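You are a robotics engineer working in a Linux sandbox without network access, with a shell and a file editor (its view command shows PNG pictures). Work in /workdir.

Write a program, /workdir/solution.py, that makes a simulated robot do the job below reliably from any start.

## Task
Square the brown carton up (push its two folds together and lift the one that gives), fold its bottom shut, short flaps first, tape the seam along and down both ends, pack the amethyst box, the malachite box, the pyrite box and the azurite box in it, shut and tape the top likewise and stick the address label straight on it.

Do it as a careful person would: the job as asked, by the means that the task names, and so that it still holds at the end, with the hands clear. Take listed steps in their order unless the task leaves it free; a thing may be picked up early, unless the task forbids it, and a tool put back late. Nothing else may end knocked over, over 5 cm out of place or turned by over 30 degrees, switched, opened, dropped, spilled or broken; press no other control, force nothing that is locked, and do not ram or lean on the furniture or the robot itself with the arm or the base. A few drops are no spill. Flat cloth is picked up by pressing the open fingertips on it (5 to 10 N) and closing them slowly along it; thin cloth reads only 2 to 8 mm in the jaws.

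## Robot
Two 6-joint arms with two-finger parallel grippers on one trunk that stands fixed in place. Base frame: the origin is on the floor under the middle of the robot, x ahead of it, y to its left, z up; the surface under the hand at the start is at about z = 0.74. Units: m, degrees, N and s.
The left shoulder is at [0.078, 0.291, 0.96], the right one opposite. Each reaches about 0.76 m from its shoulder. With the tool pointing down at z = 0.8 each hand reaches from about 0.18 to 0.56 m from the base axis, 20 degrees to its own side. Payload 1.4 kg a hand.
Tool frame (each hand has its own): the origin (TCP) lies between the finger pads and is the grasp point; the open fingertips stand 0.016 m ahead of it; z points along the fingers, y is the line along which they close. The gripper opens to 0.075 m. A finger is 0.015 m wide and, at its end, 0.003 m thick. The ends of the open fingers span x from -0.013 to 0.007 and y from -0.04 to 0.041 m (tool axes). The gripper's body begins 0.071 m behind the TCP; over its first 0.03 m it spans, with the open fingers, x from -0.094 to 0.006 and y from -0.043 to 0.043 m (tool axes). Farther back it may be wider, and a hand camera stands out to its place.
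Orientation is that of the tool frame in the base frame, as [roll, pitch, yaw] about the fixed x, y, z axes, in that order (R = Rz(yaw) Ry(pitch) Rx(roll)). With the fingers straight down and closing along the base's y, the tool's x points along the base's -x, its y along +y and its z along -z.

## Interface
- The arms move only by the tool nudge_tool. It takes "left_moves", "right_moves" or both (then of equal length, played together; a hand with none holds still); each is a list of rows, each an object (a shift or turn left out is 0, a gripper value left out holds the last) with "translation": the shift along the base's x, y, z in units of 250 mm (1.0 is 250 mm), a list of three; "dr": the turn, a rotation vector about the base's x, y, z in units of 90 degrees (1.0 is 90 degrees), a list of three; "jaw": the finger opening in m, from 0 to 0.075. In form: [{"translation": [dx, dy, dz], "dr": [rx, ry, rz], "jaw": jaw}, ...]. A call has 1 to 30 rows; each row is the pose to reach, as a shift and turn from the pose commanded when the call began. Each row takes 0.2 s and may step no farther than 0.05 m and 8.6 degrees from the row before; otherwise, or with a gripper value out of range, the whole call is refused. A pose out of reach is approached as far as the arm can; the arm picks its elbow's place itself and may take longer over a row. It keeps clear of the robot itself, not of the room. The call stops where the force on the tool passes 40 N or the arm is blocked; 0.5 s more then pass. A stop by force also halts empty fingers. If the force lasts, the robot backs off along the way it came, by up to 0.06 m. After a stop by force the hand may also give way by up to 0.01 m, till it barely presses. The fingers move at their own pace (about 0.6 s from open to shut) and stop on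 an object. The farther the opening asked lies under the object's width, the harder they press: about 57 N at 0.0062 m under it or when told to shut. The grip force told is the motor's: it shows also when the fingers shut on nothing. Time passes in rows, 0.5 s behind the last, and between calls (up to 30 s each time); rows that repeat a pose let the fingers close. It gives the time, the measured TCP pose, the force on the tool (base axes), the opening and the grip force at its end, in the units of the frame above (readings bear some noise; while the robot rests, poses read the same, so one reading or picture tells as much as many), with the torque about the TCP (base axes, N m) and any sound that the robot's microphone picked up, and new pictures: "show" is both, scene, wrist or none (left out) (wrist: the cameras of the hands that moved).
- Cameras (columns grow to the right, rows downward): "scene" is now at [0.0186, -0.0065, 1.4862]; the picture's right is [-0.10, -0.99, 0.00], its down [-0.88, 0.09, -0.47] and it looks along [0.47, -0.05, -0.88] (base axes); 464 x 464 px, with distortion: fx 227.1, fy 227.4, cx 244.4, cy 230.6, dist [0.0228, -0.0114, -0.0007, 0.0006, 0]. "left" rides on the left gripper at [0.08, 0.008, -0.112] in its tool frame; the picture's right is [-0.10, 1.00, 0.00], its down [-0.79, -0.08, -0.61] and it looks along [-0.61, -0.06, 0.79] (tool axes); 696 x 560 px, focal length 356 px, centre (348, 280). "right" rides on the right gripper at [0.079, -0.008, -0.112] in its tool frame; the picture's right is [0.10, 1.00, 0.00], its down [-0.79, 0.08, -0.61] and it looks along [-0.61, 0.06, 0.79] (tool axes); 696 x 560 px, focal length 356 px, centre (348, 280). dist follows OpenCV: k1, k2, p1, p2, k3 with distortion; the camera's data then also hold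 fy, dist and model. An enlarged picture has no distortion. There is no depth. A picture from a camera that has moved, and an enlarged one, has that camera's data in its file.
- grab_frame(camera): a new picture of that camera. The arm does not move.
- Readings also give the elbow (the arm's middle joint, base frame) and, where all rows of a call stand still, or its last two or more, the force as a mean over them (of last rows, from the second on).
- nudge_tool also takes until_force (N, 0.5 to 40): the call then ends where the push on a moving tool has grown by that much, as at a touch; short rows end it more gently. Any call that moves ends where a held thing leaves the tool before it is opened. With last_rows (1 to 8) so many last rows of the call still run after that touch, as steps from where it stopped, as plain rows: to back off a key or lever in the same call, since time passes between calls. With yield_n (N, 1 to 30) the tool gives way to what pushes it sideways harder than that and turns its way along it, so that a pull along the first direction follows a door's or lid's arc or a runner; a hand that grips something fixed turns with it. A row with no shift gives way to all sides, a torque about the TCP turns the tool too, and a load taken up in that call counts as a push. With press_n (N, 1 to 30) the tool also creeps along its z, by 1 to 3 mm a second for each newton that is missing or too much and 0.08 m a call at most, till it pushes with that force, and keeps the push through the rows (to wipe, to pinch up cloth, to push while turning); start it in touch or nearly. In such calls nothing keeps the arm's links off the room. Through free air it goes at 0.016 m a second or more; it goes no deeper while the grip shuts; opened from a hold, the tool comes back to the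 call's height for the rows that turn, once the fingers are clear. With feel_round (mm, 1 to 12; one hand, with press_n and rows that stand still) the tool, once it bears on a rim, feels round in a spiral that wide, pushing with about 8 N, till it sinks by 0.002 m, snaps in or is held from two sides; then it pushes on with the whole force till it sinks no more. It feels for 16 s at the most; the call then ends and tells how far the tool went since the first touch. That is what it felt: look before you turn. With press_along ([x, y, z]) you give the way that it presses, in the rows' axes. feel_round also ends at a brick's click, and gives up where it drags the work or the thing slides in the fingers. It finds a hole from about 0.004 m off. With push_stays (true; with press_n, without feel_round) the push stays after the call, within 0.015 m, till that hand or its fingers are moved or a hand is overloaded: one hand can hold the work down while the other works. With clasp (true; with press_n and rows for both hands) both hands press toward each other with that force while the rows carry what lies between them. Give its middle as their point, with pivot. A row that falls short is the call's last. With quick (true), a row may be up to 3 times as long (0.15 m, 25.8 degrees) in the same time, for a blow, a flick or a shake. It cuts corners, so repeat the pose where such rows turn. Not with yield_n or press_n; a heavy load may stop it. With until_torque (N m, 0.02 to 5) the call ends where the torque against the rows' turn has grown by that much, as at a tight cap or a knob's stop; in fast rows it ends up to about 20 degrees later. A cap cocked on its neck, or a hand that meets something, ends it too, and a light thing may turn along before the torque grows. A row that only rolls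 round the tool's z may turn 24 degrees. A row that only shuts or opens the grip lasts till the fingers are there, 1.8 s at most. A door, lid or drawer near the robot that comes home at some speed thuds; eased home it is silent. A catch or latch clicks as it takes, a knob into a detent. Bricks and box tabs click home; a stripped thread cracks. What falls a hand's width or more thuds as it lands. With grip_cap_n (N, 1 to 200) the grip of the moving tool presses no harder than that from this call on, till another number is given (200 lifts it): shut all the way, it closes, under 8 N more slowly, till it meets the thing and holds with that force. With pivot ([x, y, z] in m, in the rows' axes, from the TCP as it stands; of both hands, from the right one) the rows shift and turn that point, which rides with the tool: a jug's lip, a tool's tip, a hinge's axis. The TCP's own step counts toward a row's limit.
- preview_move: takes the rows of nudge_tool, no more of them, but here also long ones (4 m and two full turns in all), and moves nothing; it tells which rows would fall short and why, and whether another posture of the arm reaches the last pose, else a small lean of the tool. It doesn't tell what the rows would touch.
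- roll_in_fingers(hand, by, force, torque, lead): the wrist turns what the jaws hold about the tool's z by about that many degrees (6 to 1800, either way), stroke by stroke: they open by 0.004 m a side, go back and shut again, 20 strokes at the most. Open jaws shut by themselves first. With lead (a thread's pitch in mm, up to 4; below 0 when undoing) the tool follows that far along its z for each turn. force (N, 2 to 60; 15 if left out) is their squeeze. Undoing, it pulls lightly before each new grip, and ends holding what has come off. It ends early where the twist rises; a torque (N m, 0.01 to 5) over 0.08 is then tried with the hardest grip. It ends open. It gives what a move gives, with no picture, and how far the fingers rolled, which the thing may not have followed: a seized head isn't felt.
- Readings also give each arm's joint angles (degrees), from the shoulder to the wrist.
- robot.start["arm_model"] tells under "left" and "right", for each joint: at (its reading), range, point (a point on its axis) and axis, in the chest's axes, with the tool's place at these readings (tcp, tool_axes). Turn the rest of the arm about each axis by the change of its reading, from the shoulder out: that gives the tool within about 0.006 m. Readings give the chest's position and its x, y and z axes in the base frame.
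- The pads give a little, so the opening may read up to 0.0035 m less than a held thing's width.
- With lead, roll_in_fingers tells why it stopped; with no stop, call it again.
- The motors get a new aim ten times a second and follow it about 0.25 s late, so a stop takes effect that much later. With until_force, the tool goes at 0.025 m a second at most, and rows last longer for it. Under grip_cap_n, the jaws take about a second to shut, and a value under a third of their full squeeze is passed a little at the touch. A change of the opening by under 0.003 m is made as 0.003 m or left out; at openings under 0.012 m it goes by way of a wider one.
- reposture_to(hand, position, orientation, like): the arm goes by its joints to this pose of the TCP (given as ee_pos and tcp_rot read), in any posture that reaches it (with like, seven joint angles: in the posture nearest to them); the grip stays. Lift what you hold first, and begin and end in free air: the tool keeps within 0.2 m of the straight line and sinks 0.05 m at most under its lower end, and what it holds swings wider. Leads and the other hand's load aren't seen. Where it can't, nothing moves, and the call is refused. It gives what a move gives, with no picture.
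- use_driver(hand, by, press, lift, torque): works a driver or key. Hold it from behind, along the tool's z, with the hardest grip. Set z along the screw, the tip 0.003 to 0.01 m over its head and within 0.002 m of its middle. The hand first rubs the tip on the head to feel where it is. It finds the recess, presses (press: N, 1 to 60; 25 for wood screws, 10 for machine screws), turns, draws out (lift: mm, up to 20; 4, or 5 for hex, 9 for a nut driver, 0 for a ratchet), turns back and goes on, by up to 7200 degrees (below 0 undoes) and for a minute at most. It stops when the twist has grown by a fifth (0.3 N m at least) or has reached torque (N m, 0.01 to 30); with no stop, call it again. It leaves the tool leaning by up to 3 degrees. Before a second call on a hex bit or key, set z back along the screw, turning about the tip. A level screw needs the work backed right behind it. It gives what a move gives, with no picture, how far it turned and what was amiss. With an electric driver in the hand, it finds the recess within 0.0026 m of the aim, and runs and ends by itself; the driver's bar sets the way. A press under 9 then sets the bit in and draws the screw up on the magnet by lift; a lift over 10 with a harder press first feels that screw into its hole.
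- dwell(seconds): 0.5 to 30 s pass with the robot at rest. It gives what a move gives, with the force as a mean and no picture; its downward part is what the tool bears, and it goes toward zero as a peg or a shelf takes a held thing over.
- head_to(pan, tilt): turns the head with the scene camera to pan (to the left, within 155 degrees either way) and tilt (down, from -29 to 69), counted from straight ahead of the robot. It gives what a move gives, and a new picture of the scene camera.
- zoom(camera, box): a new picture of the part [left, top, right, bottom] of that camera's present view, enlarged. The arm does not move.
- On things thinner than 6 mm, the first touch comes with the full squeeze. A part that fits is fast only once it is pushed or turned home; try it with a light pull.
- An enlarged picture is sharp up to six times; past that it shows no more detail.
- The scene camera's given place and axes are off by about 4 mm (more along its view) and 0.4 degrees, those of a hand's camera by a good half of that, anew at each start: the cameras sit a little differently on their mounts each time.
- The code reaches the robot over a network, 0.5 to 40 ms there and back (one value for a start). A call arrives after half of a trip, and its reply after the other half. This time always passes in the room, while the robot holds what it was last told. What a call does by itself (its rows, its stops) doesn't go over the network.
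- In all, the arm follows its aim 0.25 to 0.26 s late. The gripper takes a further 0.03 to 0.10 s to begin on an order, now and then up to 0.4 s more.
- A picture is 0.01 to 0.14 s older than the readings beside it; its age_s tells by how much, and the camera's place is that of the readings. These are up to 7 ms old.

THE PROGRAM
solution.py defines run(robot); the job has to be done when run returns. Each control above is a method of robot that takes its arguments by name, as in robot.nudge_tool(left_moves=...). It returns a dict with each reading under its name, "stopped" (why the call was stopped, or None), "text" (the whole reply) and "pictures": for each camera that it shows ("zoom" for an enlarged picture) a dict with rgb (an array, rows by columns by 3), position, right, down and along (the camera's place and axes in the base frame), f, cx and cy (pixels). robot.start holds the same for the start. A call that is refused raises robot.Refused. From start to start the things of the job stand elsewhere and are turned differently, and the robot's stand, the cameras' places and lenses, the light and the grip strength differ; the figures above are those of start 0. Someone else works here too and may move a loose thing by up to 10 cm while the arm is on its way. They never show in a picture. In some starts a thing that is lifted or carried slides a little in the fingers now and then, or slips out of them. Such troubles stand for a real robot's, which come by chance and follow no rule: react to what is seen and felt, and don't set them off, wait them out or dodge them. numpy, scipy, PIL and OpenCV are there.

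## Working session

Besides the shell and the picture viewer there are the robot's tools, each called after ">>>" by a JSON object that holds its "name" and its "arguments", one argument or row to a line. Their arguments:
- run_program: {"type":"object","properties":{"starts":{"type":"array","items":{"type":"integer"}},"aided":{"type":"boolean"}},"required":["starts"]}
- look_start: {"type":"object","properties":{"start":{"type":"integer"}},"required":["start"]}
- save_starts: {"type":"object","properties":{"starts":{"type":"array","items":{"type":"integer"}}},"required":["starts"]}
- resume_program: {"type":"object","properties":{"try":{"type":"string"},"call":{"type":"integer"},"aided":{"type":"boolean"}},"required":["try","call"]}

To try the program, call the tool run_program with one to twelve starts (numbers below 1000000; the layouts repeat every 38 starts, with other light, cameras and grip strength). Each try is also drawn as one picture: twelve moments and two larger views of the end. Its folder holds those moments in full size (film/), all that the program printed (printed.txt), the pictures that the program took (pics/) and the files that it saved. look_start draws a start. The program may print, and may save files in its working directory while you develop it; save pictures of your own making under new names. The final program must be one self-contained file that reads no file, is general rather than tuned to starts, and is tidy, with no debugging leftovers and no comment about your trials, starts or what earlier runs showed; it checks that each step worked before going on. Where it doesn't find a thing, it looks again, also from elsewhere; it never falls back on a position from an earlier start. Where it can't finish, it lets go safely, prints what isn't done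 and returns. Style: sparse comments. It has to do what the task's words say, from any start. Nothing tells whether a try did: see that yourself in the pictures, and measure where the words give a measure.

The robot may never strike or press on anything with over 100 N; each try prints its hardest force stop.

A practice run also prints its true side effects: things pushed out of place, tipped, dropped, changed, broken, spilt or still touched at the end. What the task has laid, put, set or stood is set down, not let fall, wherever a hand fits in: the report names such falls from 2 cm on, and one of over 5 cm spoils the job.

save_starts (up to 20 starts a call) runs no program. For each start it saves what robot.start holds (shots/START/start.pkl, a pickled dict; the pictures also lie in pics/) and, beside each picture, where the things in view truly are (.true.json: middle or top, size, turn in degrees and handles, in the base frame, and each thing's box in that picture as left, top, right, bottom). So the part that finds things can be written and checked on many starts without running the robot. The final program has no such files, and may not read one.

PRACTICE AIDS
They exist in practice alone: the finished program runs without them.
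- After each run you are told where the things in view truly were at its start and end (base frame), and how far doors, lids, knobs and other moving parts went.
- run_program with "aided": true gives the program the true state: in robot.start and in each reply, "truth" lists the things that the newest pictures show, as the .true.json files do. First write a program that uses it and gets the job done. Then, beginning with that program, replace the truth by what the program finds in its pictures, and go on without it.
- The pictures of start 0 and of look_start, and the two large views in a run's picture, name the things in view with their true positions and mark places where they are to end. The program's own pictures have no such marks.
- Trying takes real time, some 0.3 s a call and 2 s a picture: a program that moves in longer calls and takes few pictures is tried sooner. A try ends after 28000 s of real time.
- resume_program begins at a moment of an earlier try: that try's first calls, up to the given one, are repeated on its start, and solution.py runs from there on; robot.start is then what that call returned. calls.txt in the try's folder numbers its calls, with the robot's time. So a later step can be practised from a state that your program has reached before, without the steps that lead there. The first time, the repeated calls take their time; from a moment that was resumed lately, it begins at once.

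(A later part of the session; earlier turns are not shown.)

```bash
cd /workdir && wc -l src/*.py && cat src/a_kin.py src/a_shape.py
```

```text
  152 src/a_kin.py
   41 src/a_shape.py
  162 src/b_bot.py
  147 src/c_things.py
  312 src/d_eye.py
  164 src/e_job.py
  301 src/f_open.py
   89 src/g_flaps.py
  209 src/h_boxes.py
  183 src/i_tape.py
   71 src/j_label.py
   10 src/z_run.py
  105 src/zz_dev.py
 1946 total
"""Erects a carton, tapes its bottom, packs four boxes, tapes its top and labels it."""
import itertools
import re
from dataclasses import dataclass, replace

import cv2
import numpy as np
from scipy.spatial.transform import Rotation

TABLE = 0.74
UP = np.array([0.0, 0.0, 1.0])
EX = np.array([1.0, 0.0, 0.0])
EY = np.array([0.0, 1.0, 0.0])


# ---------------------------------------------------------------- geometry

def vec(*a):
    return np.array(a, float)


def unit(v):
    v = np.asarray(v, float)
    return v / np.linalg.norm(v)


def cos(deg):
    return np.cos(np.radians(deg))


def sin(deg):
    return np.sin(np.radians(deg))


def rot(axis, deg):
    x, y, z = axis
    K = np.array([[0, -z, y], [z, 0, -x], [-y, x, 0]])
    return np.eye(3) + sin(deg) * K + (1 - cos(deg)) * K @ K


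def rotvec(R):
    return Rotation.from_matrix(R).as_rotvec()


def from_rotvec(v):
    return Rotation.from_rotvec(v).as_matrix()


def angle_of(R):
    return np.degrees(np.linalg.norm(rotvec(R)))


def wrap(deg, period=360.0):
    return (deg + period / 2) % period - period / 2


def heading(deg):
    return vec(cos(deg), sin(deg), 0)


def level(p, z=0.0):
    return vec(p[0], p[1], z)


def apart(p, q):
    return np.hypot(p[0] - q[0], p[1] - q[1])


def yaw_of(v):
    return np.degrees(np.arctan2(v[1], v[0]))


def frame(z, y):
    """Tool axes with the fingers along z, closing as nearly as can be along y."""
    z = unit(z)
    y = unit(y - z * (z @ y))
    return np.column_stack([np.cross(y, z), y, z])


def down(yaw=0.0, lean=0.0, side=0.0):
    """Fingers down, turned by yaw; lean swings the tips ahead, side swings them to the left."""
    return rot(UP, yaw) @ rot(EX, side) @ rot(EY, -lean) @ np.diag([-1.0, 1.0, -1.0])


# -------------------------------------------------------------- kinematics

UPPER, FORE, FORE_BEND, WRIST, TOOL_Z, TOOL_X = 0.264, 0.2522, 13.76, 0.0741, 0.1662, 0.044
LIMITS = np.array([[-148, 173], [-88, 118], [2, 175], [-88, 88], [2, 178], [-118, 118]], float)
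SIDE = {'left': 1.0, 'right': -1.0}


def links(hand, q):
    """Shoulder, elbow, wrist, wrist centre, TCP and tool axes at six joint angles."""
    s = SIDE[hand]
    A = rot(UP, -s * q[0])
    shoulder = vec(0.06, 0.3 * s, 0.96) + A @ vec(0.02, 0, 0)
    elbow = shoulder + A @ rot(EY, q[1]) @ UP * UPPER
    wrist = elbow + A @ rot(EY, q[1] + q[2] - FORE_BEND) @ UP * FORE
    B = A @ rot(EY, q[1] + q[2] + q[3])
    centre = wrist + B @ UP * WRIST
    R = B @ rot(EX, -s * (q[4] - 90)) @ rot(UP, -s * q[5])
    return shoulder, elbow, wrist, centre, centre + R @ vec(TOOL_X, 0, TOOL_Z), R


def joints(hand, p, R):
    """Joint angles for a tool pose and how many degrees they keep from their ends (below 0: out of reach)."""
    s = SIDE[hand]
    w = p - R @ vec(TOOL_X, 0, TOOL_Z) - vec(0.06, 0.3 * s, 0.96)
    az = np.arctan2(w[1], w[0])
    c, n = np.cos(az), np.sin(az)
    M = np.array([[c, n, 0], [-n, c, 0], [0, 0, 1]]) @ R
    pitch = np.arctan2(M[0, 2], M[2, 2])
    if pitch < -np.pi / 2:
        pitch += 2 * np.pi
    swing = np.arcsin(np.clip(M[1, 2], -1, 1))
    roll = np.arctan2(M[1, 0], M[1, 1])
    r = np.hypot(w[0], w[1]) - 0.02 - WRIST * np.sin(pitch)
    h = w[2] - WRIST * np.cos(pitch)
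    d = np.hypot(r, h)
    bend = np.arccos(np.clip((d * d - UPPER ** 2 - FORE ** 2) / (2 * UPPER * FORE), -1, 1))
    q1 = np.degrees(np.arctan2(r, h) - np.arctan2(FORE * np.sin(bend), UPPER + FORE * np.cos(bend)))
    q2 = np.degrees(bend) + FORE_BEND
    q = vec(-s * np.degrees(az), q1, q2, np.degrees(pitch) - q1 - q2, 90 + s * np.degrees(swing), -s * np.degrees(roll))
    return q, min((q - LIMITS[:, 0]).min(), (LIMITS[:, 1] - q).min(), (UPPER + FORE - 0.004 - d) * 1000)


def room(hand, pose):
    """How far a pose keeps from the joints' ends (degrees) and the hand's camera from the trunk (mm)."""
    camera = pose[0] + pose[1] @ vec(0.08, 0, -0.112)
    trunk = min(max(camera[0] - 0.193, camera[2] - 0.866), max(apart(camera, (0.06, 0.3 * SIDE[hand])) - 0.095, camera[2] - 1.06))
    return min(joints(hand, pose[0], pose[1])[1], trunk * 1000)


def jacobian(hand, q):
    """Shift and turn of the tool for each radian of each joint."""
    p, R = links(hand, q)[4:]
    cols = []
    for k in range(6):
        p1, R1 = links(hand, q + 0.01 * np.eye(6)[k])[4:]
        cols.append(np.r_[p1 - p, rotvec(R1 @ R.T)] / np.radians(0.01))
    return np.array(cols).T


STIFFNESS = vec(80, 80, 80, 10, 10, 10)


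def loaded(hand, p, R, force, torque=None):
    """The aim at which the soft joints hold the pose while the tool gives this force (at the fingertips if no torque)."""
    q = joints(hand, p, R)[0]
    if torque is None:
        torque = np.cross(R @ vec(0, 0, 0.012), force)
    return links(hand, q + np.degrees(jacobian(hand, q).T @ np.r_[force, torque] / STIFFNESS))[4:]


# --------------------------------------------------------------- clearance

def hand_balls(opening):
    """Balls (x, y, z, radius) in tool axes that fill the gripper and its camera."""
    balls = [(0.08, 0, -0.112, 0.022), (0.045, 0, -0.122, 0.01), (0.01, 0, -0.135, 0.01),
             (-0.044, 0, -0.105, 0.032), (-0.044, 0, -0.14, 0.032), (-0.044, 0, -0.17, 0.034),
             (-0.08, 0, -0.092, 0.016)]
    for s in (-1, 1):
        y = opening / 2
        balls += [(-0.003, s * (y + 0.002), 0.01, 0.006), (-0.006, s * (y + 0.004), -0.006, 0.009),
                  (-0.006, s * (y + 0.009), -0.028, 0.011), (-0.024, s * (y + 0.009), -0.032, 0.011),
                  (-0.008, s * (y + 0.022), -0.053, 0.014), (-0.034, s * (y + 0.02), -0.056, 0.015),
                  (-0.06, s * (y + 0.02), -0.064, 0.014),
                  (-0.008, s * 0.034, -0.08, 0.013), (-0.044, s * 0.034, -0.08, 0.013), (-0.08, s * 0.034, -0.08, 0.013)]
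    return np.array(balls)


def arm_balls(hand, p, R, opening, load=()):
    """Middles and radii of balls that fill the hand with its load, the wrist and the forearm."""
    _, elbow, wrist, centre = links(hand, joints(hand, p, R)[0])[:4]
    across = unit(np.cross(UP, centre - vec(0.06, 0.3 * SIDE[hand], 0)))
    front = np.cross(unit(centre - wrist), across)
    balls = np.vstack([hand_balls(opening), *load])
    more = [centre + front * 0.055, wrist + front * 0.04] + [wrist + (elbow - wrist) * t for t in np.linspace(0, 1, 7)]
    return np.vstack([p + balls[:, :3] @ R.T, more]), np.r_[balls[:, 3], [0.043] * len(more)]


def block(centre, size, yaw):
    return np.asarray(centre, float), np.asarray(size, float) / 2, rot(UP, yaw)


def gap(middles, radii, blocks):
    """Least distance of the balls from the blocks; below 0 where they overlap."""
    least = np.inf
    for centre, half, R in blocks:
        d = np.abs((middles - centre) @ R) - half
        d = np.linalg.norm(np.maximum(d, 0), axis=1) + np.minimum(d.max(axis=1), 0)
        least = min(least, (d - radii).min())
    return least
```

```bash
cd /workdir && cat src/b_bot.py src/c_things.py
```

```text
# ------------------------------------------------------------------ motion

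HANDS = ('left', 'right')
TIP = vec(-0.003, 0, 0.014)
PARK = vec(-60, -15, 125, 62, 90, -30)
TABLE_TOP = block((0.6, 0, TABLE - 0.05), (1.0, 2.0, 0.1), 0)


class Trouble(Exception):
    pass


def blend(a, b, t):
    return a[0] + (b[0] - a[0]) * t, from_rotvec(rotvec(b[1] @ a[1].T) * t) @ a[1]


def raised(pose, height):
    return (pose[0] + UP * height, *pose[1:])


def joint_path(hand, a, b, count):
    qa, qb = joints(hand, a[0], a[1])[0], joints(hand, b[0], b[1])[0]
    return [links(hand, qa + (qb - qa) * (i + 1) / count)[4:] for i in range(count)]


class Bot:
    """Absolute moves on top of nudge_tool.

    A pose is (position, axes, opening or None) as the arm reads it; a goal is a pose for each hand that moves.
    Places are given as the head's camera sees them; offset leads from those to each arm's readings.
    """

    def __init__(self, robot):
        self.robot = robot
        self.now = dict(robot.start)
        self.aim = {h: self.read(h) for h in HANDS}
        self.offset = {h: np.zeros(3) for h in HANDS}
        self.load = {h: () for h in HANDS}

    def note(self, reply):
        self.now.update(reply)
        return reply

    def read(self, hand):
        R = Rotation.from_euler('xyz', self.now[hand + '_tcp_rot'], degrees=True).as_matrix()
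        return vec(*self.now[hand + '_ee_pos']), R

    def width(self, hand):
        return self.now[hand + '_width']

    def point(self, hand, at=TIP):
        p, R = self.read(hand)
        return p + R @ at - self.offset[hand]

    def pose(self, hand, P, R, jaw=None, at=TIP, force=None, torque=None):
        """The aim that puts the tool's point `at` on P, pushing with this force."""
        p = P + self.offset[hand] - R @ at
        return (p, R, jaw) if force is None else (*loaded(hand, p, R, force, torque), jaw)

    def shifted(self, hand, by, jaw=None):
        return self.aim[hand][0] + by, self.aim[hand][1], jaw

    def balls(self, hand, pose):
        opening = pose[2] if len(pose) > 2 and pose[2] is not None else self.width(hand)
        return arm_balls(hand, pose[0] - self.offset[hand], pose[1], opening, self.load[hand])

    def play(self, paths, **options):
        """Runs equally long lists of poses, one row for each."""
        moves = {}
        for h, path in paths.items():
            p0, R0 = self.aim[h]
            moves[h + '_moves'] = [
                {'translation': ((p - p0) / 0.25).tolist(), 'dr': (rotvec(R @ R0.T) / (np.pi / 2)).tolist(),
                 **({} if jaw is None else {'jaw': float(jaw)})} for p, R, jaw in path[:30]]
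        try:
            reply = self.note(self.robot.nudge_tool(**moves, **options))
        except self.robot.Refused as refusal:
            raise Trouble(f'a move was refused: {refusal}')
        why, done = reply['stopped'] or next((k for k in reply if 'out of reach' in k), None), 30
        for h, path in paths.items():
            self.aim[h] = self.read(h) if why else path[:30][-1][:2]
        if why:
            # Card that springs from the fingers ends a call as a dropped load does.
            if 'left the tool' not in why or any(self.load[h] and h + ' hand' in why for h in paths):
                raise Trouble(f'a move ended early: {why}')
            done = int(re.search(r'row (\d+)', why)[1])
            self.go({h: path[:done][-1] for h, path in paths.items()}, **options)
        if done < len(next(iter(paths.values()))):
            self.play({h: path[done:] for h, path in paths.items()}, **options)

    def go(self, *goals, step=0.025, turn=6.0, hold=0, **options):
        """Straight lines through the goals."""
        paths = {h: [] for goal in goals for h in goal}
        last = {h: (*self.aim[h], None) for h in paths}
        for goal in goals:
            goal = {**last, **goal}
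            n = max(max(np.linalg.norm(g[0] - last[h][0]) / step, angle_of(g[1] @ last[h][1].T) / turn) for h, g in goal.items())
            n = max(1, int(np.ceil(n - 1e-6)))
            for h, g in goal.items():
                paths[h] += [(*blend(last[h], g, (i + 1) / n), g[2]) for i in range(n)]
            last = goal
        self.play({h: path + path[-1:] * hold for h, path in paths.items()}, **options)

    def grip(self, hand, opening, rows=4, **options):
        self.play({hand: [(*self.aim[hand], opening)] * rows}, **options)
        return self.width(hand)

    def wait(self, seconds):
        self.note(self.robot.dwell(seconds=seconds))

    def settle(self, *hands):
        """In free air: takes up what the hands rest off their aims."""
        goal = {h: (*self.aim[h], None) for h in hands if np.linalg.norm(self.read(h)[0] - self.aim[h][0]) > 0.0025
                or angle_of(self.read(h)[1] @ self.aim[h][1].T) > 1.5}
        for h in goal:
            self.aim[h] = self.read(h)
        if goal:
            self.go(goal)

    def route(self, hand, goal, blocks):
        """Waypoints to a pose that keep the arm clear of the blocks."""
        start = (*self.aim[hand], None)
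        wide = max(self.width(hand), goal[2] or 0)

        def clear(pose):
            return gap(*self.balls(hand, (pose[0], pose[1], wide)), blocks)

        def lifted(pose, height):
            shoulder = vec(0.06, 0.3 * SIDE[hand], pose[0][2])
            for inward in (0, 0.03, 0.06, 0.1):
                higher = (pose[0] + UP * height + unit(shoulder - pose[0]) * inward, pose[1], None)
                if room(hand, higher) > 3:
                    return [higher]
            return []

        need, best = min(0.025, clear(start), clear(goal)) - 0.003, None
        for a, b in ((0, 0), (0.05, 0), (0, 0.05), (0.05, 0.05), (0.1, 0.05), (0.05, 0.1), (0.1, 0.1), (0.16, 0.16), (0.22, 0.22)):
            way = (lifted(start, a) if a else []) + (lifted(goal, b) if b else []) + [goal]
            least = min(clear(p) for u, v in zip([start] + way, way) for p in joint_path(hand, u, v, 10))
            if least >= need:
                return way
            if best is None or least > best[0]:
                best = least, way
        return best[1]

    def travel(self, goal, blocks, pace=0.04):
        """Goes to a goal by the joints, which never leaves the arms' reach."""
        paths = {}
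        for h, pose in goal.items():
            last, paths[h] = self.aim[h], []
            for way in self.route(h, pose, blocks + [TABLE_TOP]):
                for count in range(1, 100):
                    leg = joint_path(h, last, way, count)
                    if all(np.linalg.norm(u[0] - v[0]) < pace and angle_of(u[1] @ v[1].T) < pace * 205
                           for u, v in zip([last] + leg, leg)):
                        break
                paths[h] += [(*p, way[2]) for p in leg]
                last = way
        count = max(map(len, paths.values()))
        self.play({h: path + path[-1:] * (count - len(path)) for h, path in paths.items()})


# ------------------------------------------------------------------ things

LENGTH, WIDTH, WALL, FLAP, CARD = 0.213, 0.143, 0.096, 0.07, 0.004
BOX = vec(0.062, 0.046, 0.034)
LABEL, LABEL_Z = vec(0.114, 0.076, 0.001), 0.815
GUN_Z = 0.769
ROLL, ROLLER, HANDLE = vec(0.037, 0.0075, 0), vec(0.142, -0.051, 0), vec(-0.093, -0.017, 0)
ROLLER_RADIUS = 0.0115
NEAR, RIGHT, FAR, LEFT = range(4)
UNFOLDED, SHUT = (0, 0, 0, 0), (90, 90, 90, 90)


@dataclass(frozen=True, eq=False)
class Thing:
    """Something that lies on the table; parts() are cuboids about its middle, x along its yaw."""
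    centre: np.ndarray
    yaw: float

    @property
    def ahead(self):
        return heading(self.yaw)

    @property
    def right(self):
        return heading(self.yaw - 90)

    def place(self, local):
        return self.centre + np.asarray(local) @ rot(UP, self.yaw).T

    def blocks(self):
        return [(self.place(c), half, rot(UP, self.yaw) @ R) for c, half, R in self.bulk()]

    def bulk(self):
        return self.parts()

    def marks(self):
        return []

    def differs(self, other, shift, turn):
        return apart(self.centre, other.centre) > shift or abs(wrap(self.yaw - other.yaw)) > turn


def rectangle(x, y, z):
    corners = [vec(x, y, z), vec(-x, y, z), vec(-x, -y, z), vec(x, -y, z)]
    return list(zip(corners, corners[1:] + corners[:1]))


def circle(centre, radius):
    points = [centre + heading(a) * radius for a in range(0, 361, 15)]
    return list(zip(points, points[1:]))


class Box(Thing):
    def parts(self):
        return [block(UP * (TABLE + BOX[2] / 2), BOX, 0)]

    def marks(self):
        return rectangle(0.026, 0.0145, TABLE + BOX[2])


class Label(Thing):
    """The label on its feeder; it overhangs at its back end."""

    def parts(self):
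        return [block(UP * LABEL_Z, LABEL, 0)]

    def bulk(self):
        return self.parts() + [block((0.026, 0, TABLE + 0.0375), (0.118, 0.12, 0.075), 0)]


class Gun(Thing):
    def parts(self):
        return [block(HANDLE + UP * GUN_Z, (0.12, 0.022, 0.026), 0)]

    def marks(self):
        return circle(ROLL + UP * 0.794, 0.055) + circle(ROLL + UP * 0.795, 0.036)

    def bulk(self):
        roll = [block(ROLL + UP * GUN_Z, (0.112, 0.047, 0.058), a) for a in (0, 45, 90, 135)]
        return self.parts() + roll + [block((0.125, -0.025, GUN_Z), (0.08, 0.08, 0.058), 0)]


@dataclass(frozen=True, eq=False)
class Carton(Thing):
    """Flat or lying, its open ends point along its yaw; standing, its long walls face that way.

    turned: it lay on its other face at first. skew: how far it is out of square. flaps: the angles of the upper ones.
    swing: how far it has tipped ahead about its middle.
    """
    stance: str = 'flat'
    turned: bool = False
    skew: float = 0.0
    flaps: tuple = UNFOLDED
    swing: float = 0.0

    @property
    def hinge(self):
        return {'bottom up': 0.907, 'upright': 0.839}[self.stance]

    @property
    def middle(self):
        return level(self.centre, TABLE + (CARD + WIDTH * cos(self.skew)) / 2 if self.stance == 'lying' else self.hinge - 0.0485)

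    def at(self, right=0.0, ahead=0.0, up=0.0):
        """A point counted from the middle between the hinges of the upper long flaps."""
        return self.place((ahead, -right, self.hinge + up))

    def parts(self):
        if self.stance == 'flat':
            return [block(UP * (TABLE + 0.0055), (WALL + 2 * FLAP, 0.353, 0.011), 0)]
        axis, across = np.array((EX, -UP) if self.stance == 'lying' else (UP, EX)) @ rot(EY, self.swing).T
        across = (across * cos(self.skew) + EY * sin(self.skew)) * WIDTH / 2
        corners = [UP * self.middle[2] + across * a + EY * b * LENGTH / 2 for a, b in ((-1, 1), (-1, -1), (1, -1), (1, 1))]
        return tube(corners, axis, self.flaps, SHUT if self.stance == 'upright' else UNFOLDED)

    def marks(self):
        if self.stance != 'flat':
            return []
        y, z = -0.035 if self.turned else 0.035, TABLE + 0.011
        return [(vec(x * 0.05, y + d, z), vec(x * 0.114, y + d, z)) for x in (1, -1) for d in (0.003, -0.003)]

    def bulk(self):
        corners = np.array([c + R @ (half * s) for c, half, R in self.parts() for s in CORNERS])
        low, high = corners.min(axis=0), corners.max(axis=0)
        return [block((low + high) / 2, high - low, 0)]


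CORNERS = np.array(list(itertools.product((1.0, -1.0), repeat=3)))


def tube(corners, axis, upper, lower):
    """The four walls between these corners, each followed by its two flaps at the given angles."""
    parts = []
    for k in range(4):
        p, q = corners[k], corners[(k + 1) % 4]
        along, middle, half = unit(q - p), (p + q) / 2, np.linalg.norm(q - p) / 2
        inward = np.cross(axis, along)
        inward = inward * np.sign(inward @ (np.mean(corners, axis=0) - middle))
        reach = 0.0485 if k % 2 == 0 else 0.0445
        parts.append((middle, vec(half, CARD / 2, WALL / 2), np.column_stack([along, inward, axis])))
        for out, angle in ((axis, upper[k]), (-axis, lower[k])):
            way = out * cos(angle) + inward * sin(angle)
            parts.append((middle + out * reach + way * FLAP / 2, vec(half - 0.003, CARD / 2, FLAP / 2),
                          np.column_stack([along, np.cross(way, along), way])))
    return parts
```

```bash
cd /workdir && cat src/d_eye.py src/e_job.py
```

```text
# ------------------------------------------------------------------ vision

SAG = 0.012


class Picture:
    """An undistorted picture; shade holds balls (middles, radii) that may hide things in it."""

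    def __init__(self, data, shade=None):
        self.eye = vec(*data['position'])
        self.axes = np.array([data['right'], data['down'], data['along']], float)
        self.f, self.cx, self.cy = data['f'], data['cx'], data['cy']
        self.rgb = data['rgb'].astype(np.float32)
        self.shade = shade
        self.slopes = {}
        log = np.log(cv2.GaussianBlur(self.rgb, (0, 0), 0.8) + 4)
        red, yellow, light = log[..., 0] - log[..., 1], log[..., 1] - log[..., 2], log[..., 1]
        wood = (red > 0.04) & (red < 0.4) & (yellow > 0.17) & (yellow < 0.62) & (light > 3.8)
        wood = wood if wood.mean() > 0.02 else light > 0
        # Wood and card set the white balance: grey things come out at 0, 0.
        self.red = red - np.median(red[wood]) + 0.19
        self.yellow = yellow - np.median(yellow[wood]) + 0.35
        self.light = light - np.median(light[wood])

    def pixel(self, P):
        d = (np.asarray(P) - self.eye) @ self.axes.T
        z = np.maximum(d[..., 2], 1e-3)
        return np.stack([self.cx + self.f * d[..., 0] / z, self.cy + self.f * d[..., 1] / z], axis=-1)

    def point(self, pixels, z):
        pixels = np.asarray(pixels, float)
        u, v = (pixels[..., 0] - self.cx) / self.f, (pixels[..., 1] - self.cy) / self.f
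        ray = np.stack([u, v, np.ones_like(u)], axis=-1) @ self.axes
        return self.eye + ray * ((z - self.eye[2]) / np.minimum(ray[..., 2], -1e-3))[..., None]

    def scale(self, P):
        return self.f / max((np.asarray(P) - self.eye) @ self.axes[2], 0.05)

    def sample(self, image, P):
        uv = self.pixel(P).astype(np.float32)
        flat = uv.reshape(-1, uv.shape[-2], 2)
        out = np.concatenate([cv2.remap(image, flat[i:i + 30000], None, cv2.INTER_LINEAR) for i in range(0, len(flat), 30000)])
        return out.reshape(uv.shape[:-1] + image.shape[2:])

    def shows(self, P, parts=()):
        """Which points are inside the picture and hidden neither by the arms nor by these cuboids."""
        uv = self.pixel(P)
        seen = (uv > 3).all(axis=1) & (uv < np.array(self.rgb.shape[1::-1]) - 4).all(axis=1)
        sight = self.eye - P
        if self.shade is not None:
            middles, radii = self.shade
            d = middles[None] - P[:, None]
            t = np.clip(np.einsum('nmk,nk->nm', d, sight) / (sight ** 2).sum(axis=1)[:, None], 0, 1)
            seen &= (np.linalg.norm(d - t[..., None] * sight[:, None], axis=2) > radii).all(axis=1)
        for centre, half, R in parts:
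            start, way, half = (P - centre) @ R, sight @ R + 1e-12, np.maximum(half - 0.0004, 1e-5)
            t0, t1 = (-half - start) / way, (half - start) / way
            seen &= np.maximum(np.minimum(t0, t1).max(axis=1), 0) >= np.maximum(t0, t1).min(axis=1)
        return seen

    def edges(self, blur):
        """The colour structure tensor, scaled so that a step of any width reads as its height."""
        blur = round(max(blur, 0.7) * 2) / 2
        if blur not in self.slopes:
            tones = np.dstack([self.light, 0.8 * self.yellow, 2.5 * (self.red - 0.45 * self.yellow)]).astype(np.float32)
            tones = cv2.GaussianBlur(tones, (0, 0), blur) * np.float32(2.5 * np.hypot(blur, 1.1))
            gy, gx = np.gradient(tones, axis=(0, 1))
            self.slopes[blur] = np.dstack([(gx * gx).sum(axis=2), (gx * gy).sum(axis=2), (gy * gy).sum(axis=2)])
        return self.slopes[blur]

    def mask(self, colour):
        r, y, light = self.red, self.yellow, self.light
        return {'amethyst': lambda: (y < -0.16) & (r > 0.06),
                'azurite': lambda: (y < -0.2) & (r < -0.08) & (r < -0.25 * y - 0.16),
                'malachite': lambda: (r < -0.18) & (y > 0.06),
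                'pyrite': lambda: (y > 0.52) & (r < 0.3 * y),
                'red': lambda: (r > 0.5) & (y < 0.4 * r),
                'white': lambda: (np.hypot(r, y) < 0.15) & (light > -0.15)}[colour]()


def blobs(mask, least):
    contours = cv2.findContours(mask.astype(np.uint8), cv2.RETR_EXTERNAL, cv2.CHAIN_APPROX_NONE)[0]
    return [c[:, 0] for c in contours if len(c) >= least]


def footprint(pic, outline, z):
    """Middle, yaw, length and width of the least rectangle round an outline that lies at this height."""
    (x, y), (a, b), yaw = cv2.minAreaRect(pic.point(outline, z)[:, :2].astype(np.float32) * 1000)
    return vec(x, y, 0) / 1000, wrap(yaw + 90 * (b > a), 180), max(a, b) / 1000, min(a, b) / 1000


def cuboid_edges(centre, half, R):
    corners = centre + (CORNERS * half) @ R.T
    return [(corners[i], corners[j]) for i, j in itertools.combinations(range(8), 2)
            if np.abs(CORNERS[i] - CORNERS[j]).sum() == 2 and np.linalg.norm(corners[i] - corners[j]) > 0.006]


def dots(lines, pitch):
    """Points along the lines, and the direction at each."""
    points, ways = [], []
    for p, q in lines:
        n = max(1, round(np.linalg.norm(q - p) / pitch))
        points.append(p + np.outer((np.arange(n) + 0.5) / n, q - p))
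        ways.append(np.tile(unit(q - p), (n, 1)))
    return np.vstack(points), np.vstack(ways)


def outline(pic, thing, pitch, chosen=slice(None)):
    """Dots on those edges of a thing that the picture can show, in the thing's own axes."""
    parts = thing.parts()
    points, ways = dots([e for part in parts[chosen] for e in cuboid_edges(*part)] + thing.marks(), pitch)
    seen = pic.shows(thing.place(points), [(thing.place(c), half, rot(UP, thing.yaw) @ R) for c, half, R in parts])
    return points[seen], ways[seen]


def evidence(pic, P, ways, blur, shifts):
    """For each shift, how well (0 to 1) the picture has edges along the ways at the points."""
    along = pic.pixel(P + ways * 0.002) - pic.pixel(P)
    tx, ty = (along / np.linalg.norm(along, axis=1, keepdims=True)).T
    J = pic.sample(pic.edges(blur * pic.scale(P.mean(axis=0))), P[None] + shifts[:, None])
    across = J[..., 0] * ty * ty - 2 * J[..., 1] * tx * ty + J[..., 2] * tx * tx
    step = np.sqrt(np.maximum(across - 2 * (J[..., 0] + J[..., 2] - across), 0))
    return (step / (step + 0.1)).mean(axis=1)


def fit(pic, thing, reach=0.012, swing=6.0, rise=0.0):
    """Shifts and turns a thing till its edges match the picture; gives it with its score."""
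    size = max(np.linalg.norm(half[:2]) for _, half, _ in thing.bulk())
    score = 0.0
    for step in (size / 30, size / 80, size / 250):
        points, ways = outline(pic, thing, size / 12)
        if len(points) < 12:
            return thing, 0.0
        turn = np.degrees(step / size) * 1.3
        line, lift, yaws = (np.arange(-np.ceil(a / b), np.ceil(a / b) + 0.5) * b
                            for a, b in ((reach, step), (rise, step * 2), (swing, turn)))
        shifts = np.stack(np.meshgrid(line, line, lift), axis=-1).reshape(-1, 3)
        scores = np.array([evidence(pic, thing.centre + points @ rot(UP, thing.yaw + a).T,
                                    ways @ rot(UP, thing.yaw + a).T, step * 0.7, shifts) for a in yaws])
        i, j = np.unravel_index(scores.argmax(), scores.shape)
        thing, score = replace(thing, centre=thing.centre + shifts[j], yaw=thing.yaw + yaws[i]), scores[i, j]
        reach, swing, rise = step * 1.2, turn * 1.2, rise and step * 2
    return thing, score


def best_fit(tries, least):
    thing, score = max(tries, key=lambda t: t[1], default=(None, 0))
    return thing if score >= least else None


def on_table(P):
    return 0.12 < P[0] < 0.8 and -0.8 < P[1] < 0.62


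def find_flat(pics):
    """The flat carton, by the two dark slots between its upper flaps."""
    tries = []
    for pic in pics:
        size = int(0.011 * pic.scale((0.4, -0.15, TABLE))) | 1
        dark = cv2.morphologyEx(pic.light, cv2.MORPH_BLACKHAT, np.ones((size, size), np.uint8))
        for slot in blobs((dark > 0.3) & (pic.yellow > 0.15), 30):
            middle, yaw, length, width = footprint(pic, slot, TABLE + 0.011)
            if 0.04 < length < 0.085 and width < 0.012 and on_table(middle):
                for end, turned in itertools.product((1, -1), (False, True)):
                    centre = middle - rot(UP, yaw) @ vec(0.082 * end, -0.035 if turned else 0.035, 0)
                    tries.append(fit(pic, Carton(centre, yaw, 'flat', turned), 0.012, 4))
    return best_fit(tries, 0.4)


def shows_box(pic, name, box, blocks=()):
    """Whether the lid has its colour there, as far as it can be seen."""
    lid = box.place(dots(rectangle(0.028, 0.019, TABLE + BOX[2]), 0.008)[0])
    seen = lid[pic.shows(lid, blocks)]
    return len(seen) <= 8 or pic.sample(cv2.dilate(pic.mask(name).astype(np.float32), np.ones((7, 7))), seen).mean() > 0.6


def find_box(pics, name):
    tries = []
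    for pic in pics:
        lid = cv2.morphologyEx(pic.mask(name).astype(np.uint8), cv2.MORPH_CLOSE, np.ones((5, 5), np.uint8))
        for blob in blobs(lid, 60):
            middle, yaw, length, width = footprint(pic, blob, TABLE + BOX[2] - 0.004)
            if 0.045 < length < 0.095 and 0.03 < width < 0.075 and on_table(middle):
                tries += [fit(pic, Box(middle, yaw + a), 0.009, 14) for a in ((0, 90) if length < width * 1.15 else (0,))]
    return best_fit(tries, 0.45)


def find_label(pics, z=LABEL_Z):
    tries = []
    for pic in pics:
        size = int(0.018 * pic.scale((0.55, 0.15, LABEL_Z))) | 1
        kernel = cv2.getStructuringElement(cv2.MORPH_ELLIPSE, (size, size))
        paper = np.zeros(pic.light.shape, np.uint8)
        cv2.fillPoly(paper, blobs(pic.mask('white'), 60), 1)
        for blob in blobs(cv2.morphologyEx(paper, cv2.MORPH_OPEN, kernel), 60):
            middle, yaw, length, width = footprint(pic, blob, z)
            if abs(length - LABEL[0]) < 0.02 and abs(width - LABEL[1]) < 0.03 and on_table(middle):
                tries.append(fit(pic, Label(level(middle, z - LABEL_Z), yaw), 0.012, 6))
    return best_fit(tries, 0.5)


def find_gun(pics):
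    """The tape gun, by its red hub and its red handle."""
    tries = []
    for pic in pics:
        reds = blobs(cv2.morphologyEx(pic.mask('red').astype(np.uint8), cv2.MORPH_OPEN, np.ones((7, 7), np.uint8)), 60)
        hubs = [f[0] for f in (footprint(pic, r, 0.795) for r in reds) if 0.055 < f[3] and f[2] < 0.09]
        handles = [f[0] for f in (footprint(pic, r, GUN_Z) for r in reds) if 0.1 < f[2] < 0.17 and f[3] < 0.06]
        for hub, handle in itertools.product(hubs, handles):
            if abs(apart(hub, handle) - apart(ROLL, HANDLE)) < 0.025:
                yaw = yaw_of(hub - handle) - yaw_of(ROLL - HANDLE)
                tries.append(fit(pic, Gun(hub - rot(UP, yaw) @ ROLL, yaw), 0.006, 5))
    return best_fit(tries, 0.3)


def find_tip(pic, P, R):
    """The tip of the dark, closed fingers that are thought to end at P."""
    size = int(0.003 * pic.scale(P)) | 1
    grey = (pic.light < -0.1) & (np.abs(pic.yellow) < 0.19) & (np.abs(pic.red) < 0.12)
    dark = cv2.morphologyEx(grey.astype(np.uint8), cv2.MORPH_OPEN, np.ones((size, size), np.uint8))
    way = unit(pic.pixel(P + R[:, 2] * 0.01) - pic.pixel(P))
    fingers = max(blobs(dark, 60), default=None,
                  key=lambda blob: cv2.pointPolygonTest(blob, tuple(pic.pixel(P - R[:, 2] * 0.06).astype(np.float32)), True))
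    if fingers is None:
        return None
    fingers = fingers[np.linalg.norm(fingers - pic.pixel(P), axis=1) < 0.04 * pic.scale(P)]
    end = fingers[fingers @ way > np.max(fingers @ way, initial=-1e9) - 0.003 * pic.scale(P)]
    seen = pic.point(end.mean(axis=0), P[2] - SAG) if len(end) else None
    return seen if seen is not None and apart(seen, P) < 0.03 else None


def find_roller(pic, P):
    """The black end of the gun's roller, which is thought to be at P."""
    size = int(0.004 * pic.scale(P)) | 1
    black = cv2.morphologyEx((pic.light < -1.1).astype(np.uint8), cv2.MORPH_OPEN, np.ones((size, size), np.uint8))
    spots = [pic.point(cv2.minEnclosingCircle(blob)[0], P[2]) for blob in blobs(black, 12)
             if cv2.minEnclosingCircle(blob)[1] < 0.018 * pic.scale(P)]
    seen = min(spots, key=lambda spot: apart(spot, P), default=None)
    return seen if seen is not None and apart(seen, P) < 0.04 else None


def fit_flaps(pic, carton, which=(NEAR, FAR, RIGHT, LEFT)):
    """Finds the angles of the upper flaps, one after the other."""
    for k in which:
        def score(angle):
            trial = replace(carton, flaps=carton.flaps[:k] + (angle,) + carton.flaps[k + 1:])
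            points, ways = outline(pic, trial, 0.008, slice(3 * k + 1, 3 * k + 2))
            if len(points) < 5:
                return 0
            match = evidence(pic, trial.place(points), ways @ rot(UP, trial.yaw).T, 0.001, np.zeros((1, 3)))[0]
            return (match - 0.2) * np.sqrt(len(points))
        angle = max(np.arange(-12, 93 if k in (NEAR, FAR) else 118, 2.0), key=score)
        carton = replace(carton, flaps=carton.flaps[:k] + (angle,) + carton.flaps[k + 1:])
    return carton


def fit_rim(pic, carton):
    """Shifts and turns the open carton till the corrugated edges of its flaps match a close picture."""
    fine = np.abs(pic.light - cv2.GaussianBlur(pic.light, (0, 0), 3))
    rough = cv2.GaussianBlur(fine / (fine + 0.15), (0, 0), 2.5)
    points = dots(rectangle(WIDTH / 2, LENGTH / 2, carton.hinge + FLAP - 0.002), 0.008)[0]
    points = points[pic.shows(carton.place(points))]
    if len(points) < 25:
        return carton, 0.0
    for step, count in ((0.003, 7), (0.001, 3)):
        line, yaws = np.arange(-count, count + 1) * step, carton.yaw + np.arange(-4, 5) * step * 600
        shifts = np.stack(np.meshgrid(line, line, np.arange(-3, 4) * step * 1.5), axis=-1).reshape(-1, 3)
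        scores = np.array([pic.sample(rough, carton.centre + points @ rot(UP, a).T + shifts[:, None]).mean(axis=1) for a in yaws])
        i, j = np.unravel_index(scores.argmax(), scores.shape)
        carton = replace(carton, centre=carton.centre + shifts[j], yaw=yaws[i])
    return carton, scores[i, j]


def find_swing(pic, carton, grip, point, angles):
    """How far the carton has swung that hangs with its point `grip` (from its middle) at this point."""
    def score(angle):
        centre = point - rot(EY, angle) @ grip - UP * carton.middle[2]
        return fit(pic, replace(carton, centre=centre, yaw=0, skew=0, swing=angle), 0.014, 5, 0.014)[1]
    print('   swing', *[f'{a}:{score(a):.2f}'.replace('0.', '.') for a in angles])
    angle = max(angles, key=score)
    return max((angle - 5, angle, angle + 5), key=score)


def seam_is_taped(pic, carton, places):
    """Whether the seam is more orange than the card beside it at all these places."""
    def tone(right, lines):
        return np.median(pic.sample(pic.red + pic.yellow, np.array([carton.at(right, ahead, 0.002) for ahead in lines])))
    print('   seam', *[round(float(tone(right, np.linspace(-0.012, 0.012, 8)) - tone(right, (-0.05, -0.04, 0.04, 0.05))), 2) for right in places])
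    return all(tone(right, np.linspace(-0.012, 0.012, 8)) > tone(right, (-0.05, -0.04, 0.04, 0.05)) + 0.12 for right in places)


def taped_depth(pic, carton):
    """How far the tape runs down the right end wall, counted from where the picture shows its upper edge."""
    depths, lines = np.arange(-0.03, 0.1, 0.002), np.arange(-0.06, 0.061, 0.004)
    wall = np.array([[carton.at(LENGTH / 2 + 0.002, ahead, -depth) for ahead in lines] for depth in depths])
    tone, light = pic.sample(pic.red + pic.yellow, wall), pic.sample(pic.light, wall)
    middle = max(range(9, 22), key=lambda i: tone[15:45, i - 5:i + 6].sum())
    beside = [middle - 9, middle - 8, middle + 8, middle + 9]
    edge = 2 + np.abs(light[3:29, beside] - light[1:27, beside]).sum(axis=1).argmax()
    taped = np.median(tone[:, middle - 3:middle + 4], axis=1) > np.median(tone[edge + 4:edge + 25, beside]) + 0.15
    print('   wall', round(lines[middle], 3), round(depths[edge], 3), ''.join('#' if t else '.' for t in taped[edge:]))
    return 0.002 * (4 + np.argmin(np.r_[taped[edge + 4:], False]))


def find_carton(pic, guess, wide):
    carton, score = fit(pic, guess, 0.11 if wide else 0.025, 45 if wide else 12)
    if guess.stance != 'upright' and guess.flaps[NEAR] < 30:
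        for skews, reach, swing in ((np.arange(-24, 25, 8), 0.008, 8), (np.arange(-3, 4, 3), 0.003, 2)):
            carton, score = max((fit(pic, replace(carton, skew=carton.skew + a), reach, swing) for a in skews), key=lambda t: t[1])
    return replace(carton, yaw=wrap(carton.yaw, 180)) if score > 0.35 else None


# --------------------------------------------------------------------- job

BOXES = ('amethyst', 'malachite', 'pyrite', 'azurite')
HEAD = (-10, 58)


class Job:
    """What is known of the things, and the ways to look at them."""

    def __init__(self, robot):
        self.robot, self.bot = robot, Bot(robot)
        self.camera = self.carton = self.label = self.gun = self.gun_home = self.gun_grip = self.spot = None
        self.boxes, self.packed = {}, []
        self.front_is_near, self.labelled = True, False
        self.table_from = 0.0
        self.attempt = 0

    def blocks(self, *but):
        things = [self.carton, self.label, self.gun, *self.boxes.values()]
        return [k for thing in things if thing is not None and thing not in but for k in thing.blocks()]

    def travel(self, goal, *but, pace=0.04):
        self.bot.travel(goal, self.blocks(*but), pace)

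    def park(self, *hands):
        self.travel({h: (*links(h, PARK)[4:], None) for h in hands or HANDS})

    def turn_head(self, pan, tilt):
        self.camera = Picture(self.bot.note(self.robot.head_to(pan=pan, tilt=tilt))['pictures']['scene'])

    def shade(self):
        middles, radii = [], []
        for h in HANDS:
            pose = self.bot.read(h)
            shoulder, elbow = links(h, joints(h, *pose)[0])[:2]
            hand = self.bot.balls(h, pose)
            middles += [hand[0], np.linspace(shoulder, elbow, 7), np.linspace(elbow, hand[0][-7], 4)]
            radii += [hand[1] + 0.005, np.full(7, 0.062), np.linspace(0.075, 0.045, 4)]
        return np.vstack(middles), np.concatenate(radii)

    def look(self, P, span):
        """An enlarged picture by the head's camera of so many metres round a point."""
        half = int(np.clip(self.camera.scale(P) * span / 2, 39, 230))
        u, v = (int(np.clip(c, half, 464 - half)) for c in self.camera.pixel(P))
        reply = self.bot.note(self.robot.zoom(camera='scene', box=[u - half, v - half, u + half, v + half]))
        return Picture(reply['pictures']['zoom'], self.shade())

    def look_from(self, hand):
        data = dict(self.bot.note(self.robot.grab_frame(camera=hand))['pictures'][hand])
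        data['position'] = vec(*data['position']) - self.bot.offset[hand]
        fingers = np.vstack([hand_balls(self.bot.width(hand))[7:], *self.bot.load[hand]])
        p, R = self.bot.read(hand)
        return Picture(data, (p - self.bot.offset[hand] + fingers[:, :3] @ R.T, fingers[:, 3]))

    def search(self, finders):
        """Runs each finder on views of the table till it has its thing; then from other poses of the head."""
        found = {}
        for head in (HEAD, (15, 52), (-35, 52)):
            if head != HEAD:
                self.turn_head(*head)
            views = ((0.46, 0.22), (0.45, -0.15), (0.47, -0.5)) if head == HEAD else ((0.3, 0.35), (0.6, 0.2), (0.6, -0.3), (0.3, -0.3))
            pics = [self.look((x, y, TABLE), 0.6) for x, y in views]
            for name, finder in finders.items():
                found[name] = found.get(name) or finder(pics)
            if all(found.values()):
                break
        if head != HEAD:
            self.turn_head(*HEAD)
        missing = [name for name, thing in found.items() if thing is None]
        if missing:
            raise Trouble('not found: ' + ', '.join(missing))
        return found

    def find(self, name, finder, last, span):
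        """Looks for a thing where it was, then with the arms out of the way, then all over the table."""
        thing = finder([self.look(level(last.centre, 0.77), span)])
        if thing is None:
            self.park()
            thing = finder([self.look(level(last.centre, 0.77), span + 0.2)]) or self.search({name: finder})[name]
        return thing

    def see_carton(self, wide=False, **state):
        guess = replace(self.carton, **state)
        pic = self.look(level(guess.centre, 0.85), 0.55 if wide else 0.42)
        carton = find_carton(pic, guess, wide)
        if carton is None and not wide:
            return self.see_carton(wide=True, **state)
        if carton is None:
            raise Trouble('the carton is not as expected')
        self.carton = carton
        return pic

    def boxes_stay(self):
        """Whether the boxes on the table still lie where they did, as far as they can be seen."""
        if not self.boxes:
            return True
        pic = self.look(level(np.mean([box.centre for box in self.boxes.values()], axis=0), 0.77), 0.6)
        return all(shows_box(pic, name, box, self.carton.blocks() + self.label.blocks()) for name, box in self.boxes.items())

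    def look_round(self):
        """With the arms out of the way, finds all that lies on the table."""
        self.park()
        finders = {name: lambda pics, name=name: find_box(pics, name) for name in BOXES if name not in self.packed}
        found = self.search({**finders, 'tape gun': find_gun, **({} if self.labelled else {'label': find_label})})
        self.boxes = {name: found[name] for name in finders}
        self.gun, self.label = found['tape gun'], found.get('label', self.label)
        if self.carton is None:
            self.carton = self.search({'carton': find_flat})['carton']
        if self.carton.stance == 'flat':
            self.carton = self.find('carton', find_flat, self.carton, 0.6)

    def hover(self, goal, height):
        """Brings the hands over a goal that depends on the carton, and looks till both agree."""
        for _ in range(3):
            before = self.carton
            self.travel({h: raised(pose, height) for h, pose in goal().items()})
            self.bot.settle(*goal())
            self.see_carton()
            if not before.differs(self.carton, 0.02, 10):
                return
        raise Trouble('the carton does not stay put')


def survey(job):
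    job.bot.travel({h: (*links(h, PARK)[4:], None) for h in HANDS}, [block((0.55, 0, TABLE), (0.7, 1.4, 0.2), 0)])
    job.turn_head(*HEAD)
    job.look_round()
    job.gun_home = job.gun
    # What lies on the table tells how near its front edge comes at least.
    job.table_from = min(c[0] - np.abs(R[0]) @ half for c, half, R in job.blocks(job.label))
    job.spot = work_spot(job)


def calibrate(job):
    """Shows the fingertips to the head's camera, which tells how its view lies to each arm's readings."""
    bot, offsets = job.bot, {h: [] for h in HANDS}
    for x, y in ((0.0, 0.05), (0.03, 0.09), (-0.02, 0.07), (0.04, 0.04)):
        job.travel({h: bot.pose(h, job.spot + vec(x, y * s - 0.03, 0.815), down(0, 0, -35 * s), 0) for h, s in SIDE.items()})
        bot.settle(*HANDS)
        pic = job.look((bot.point('left') + bot.point('right')) / 2, 0.3)
        for h in HANDS:
            seen = find_tip(pic, bot.point(h), bot.read(h)[1])
            if seen is not None:
                offsets[h].append(level(bot.point(h) - seen))
        if all(len(found) >= 2 for found in offsets.values()):
            break
    if not all(offsets.values()):
        raise Trouble('the fingertips are not to be seen')
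    bot.offset = {h: bot.offset[h] + np.median(found, axis=0) for h, found in offsets.items()}


def distance(P, thing):
    return gap(level(P, TABLE + 0.006)[None], 0, [(c, half + UP, R) for c, half, R in thing.blocks()])


def work_spot(job):
    """Where the carton can stand and turn, within reach of both arms and with few boxes in the way."""
    def cost(P):
        return (sum(distance(P, box) < 0.15 for box in job.boxes.values()) + 5 * abs(P[0] - 0.37) + 2 * abs(P[1] + 0.07)
                + 100 * max(0, apart(P, (0.06, 0.3)) - 0.52) + 300 * max(0, job.table_from + 0.06 - P[0])
                + 300 * max(0, 0.16 - distance(P, job.label)) + 100 * max(0, 0.15 - distance(P, job.gun)))
    return min((vec(x, y, 0) for x in np.arange(0.34, 0.475, 0.01) for y in np.arange(-0.17, 0.005, 0.01)), key=cost)
```

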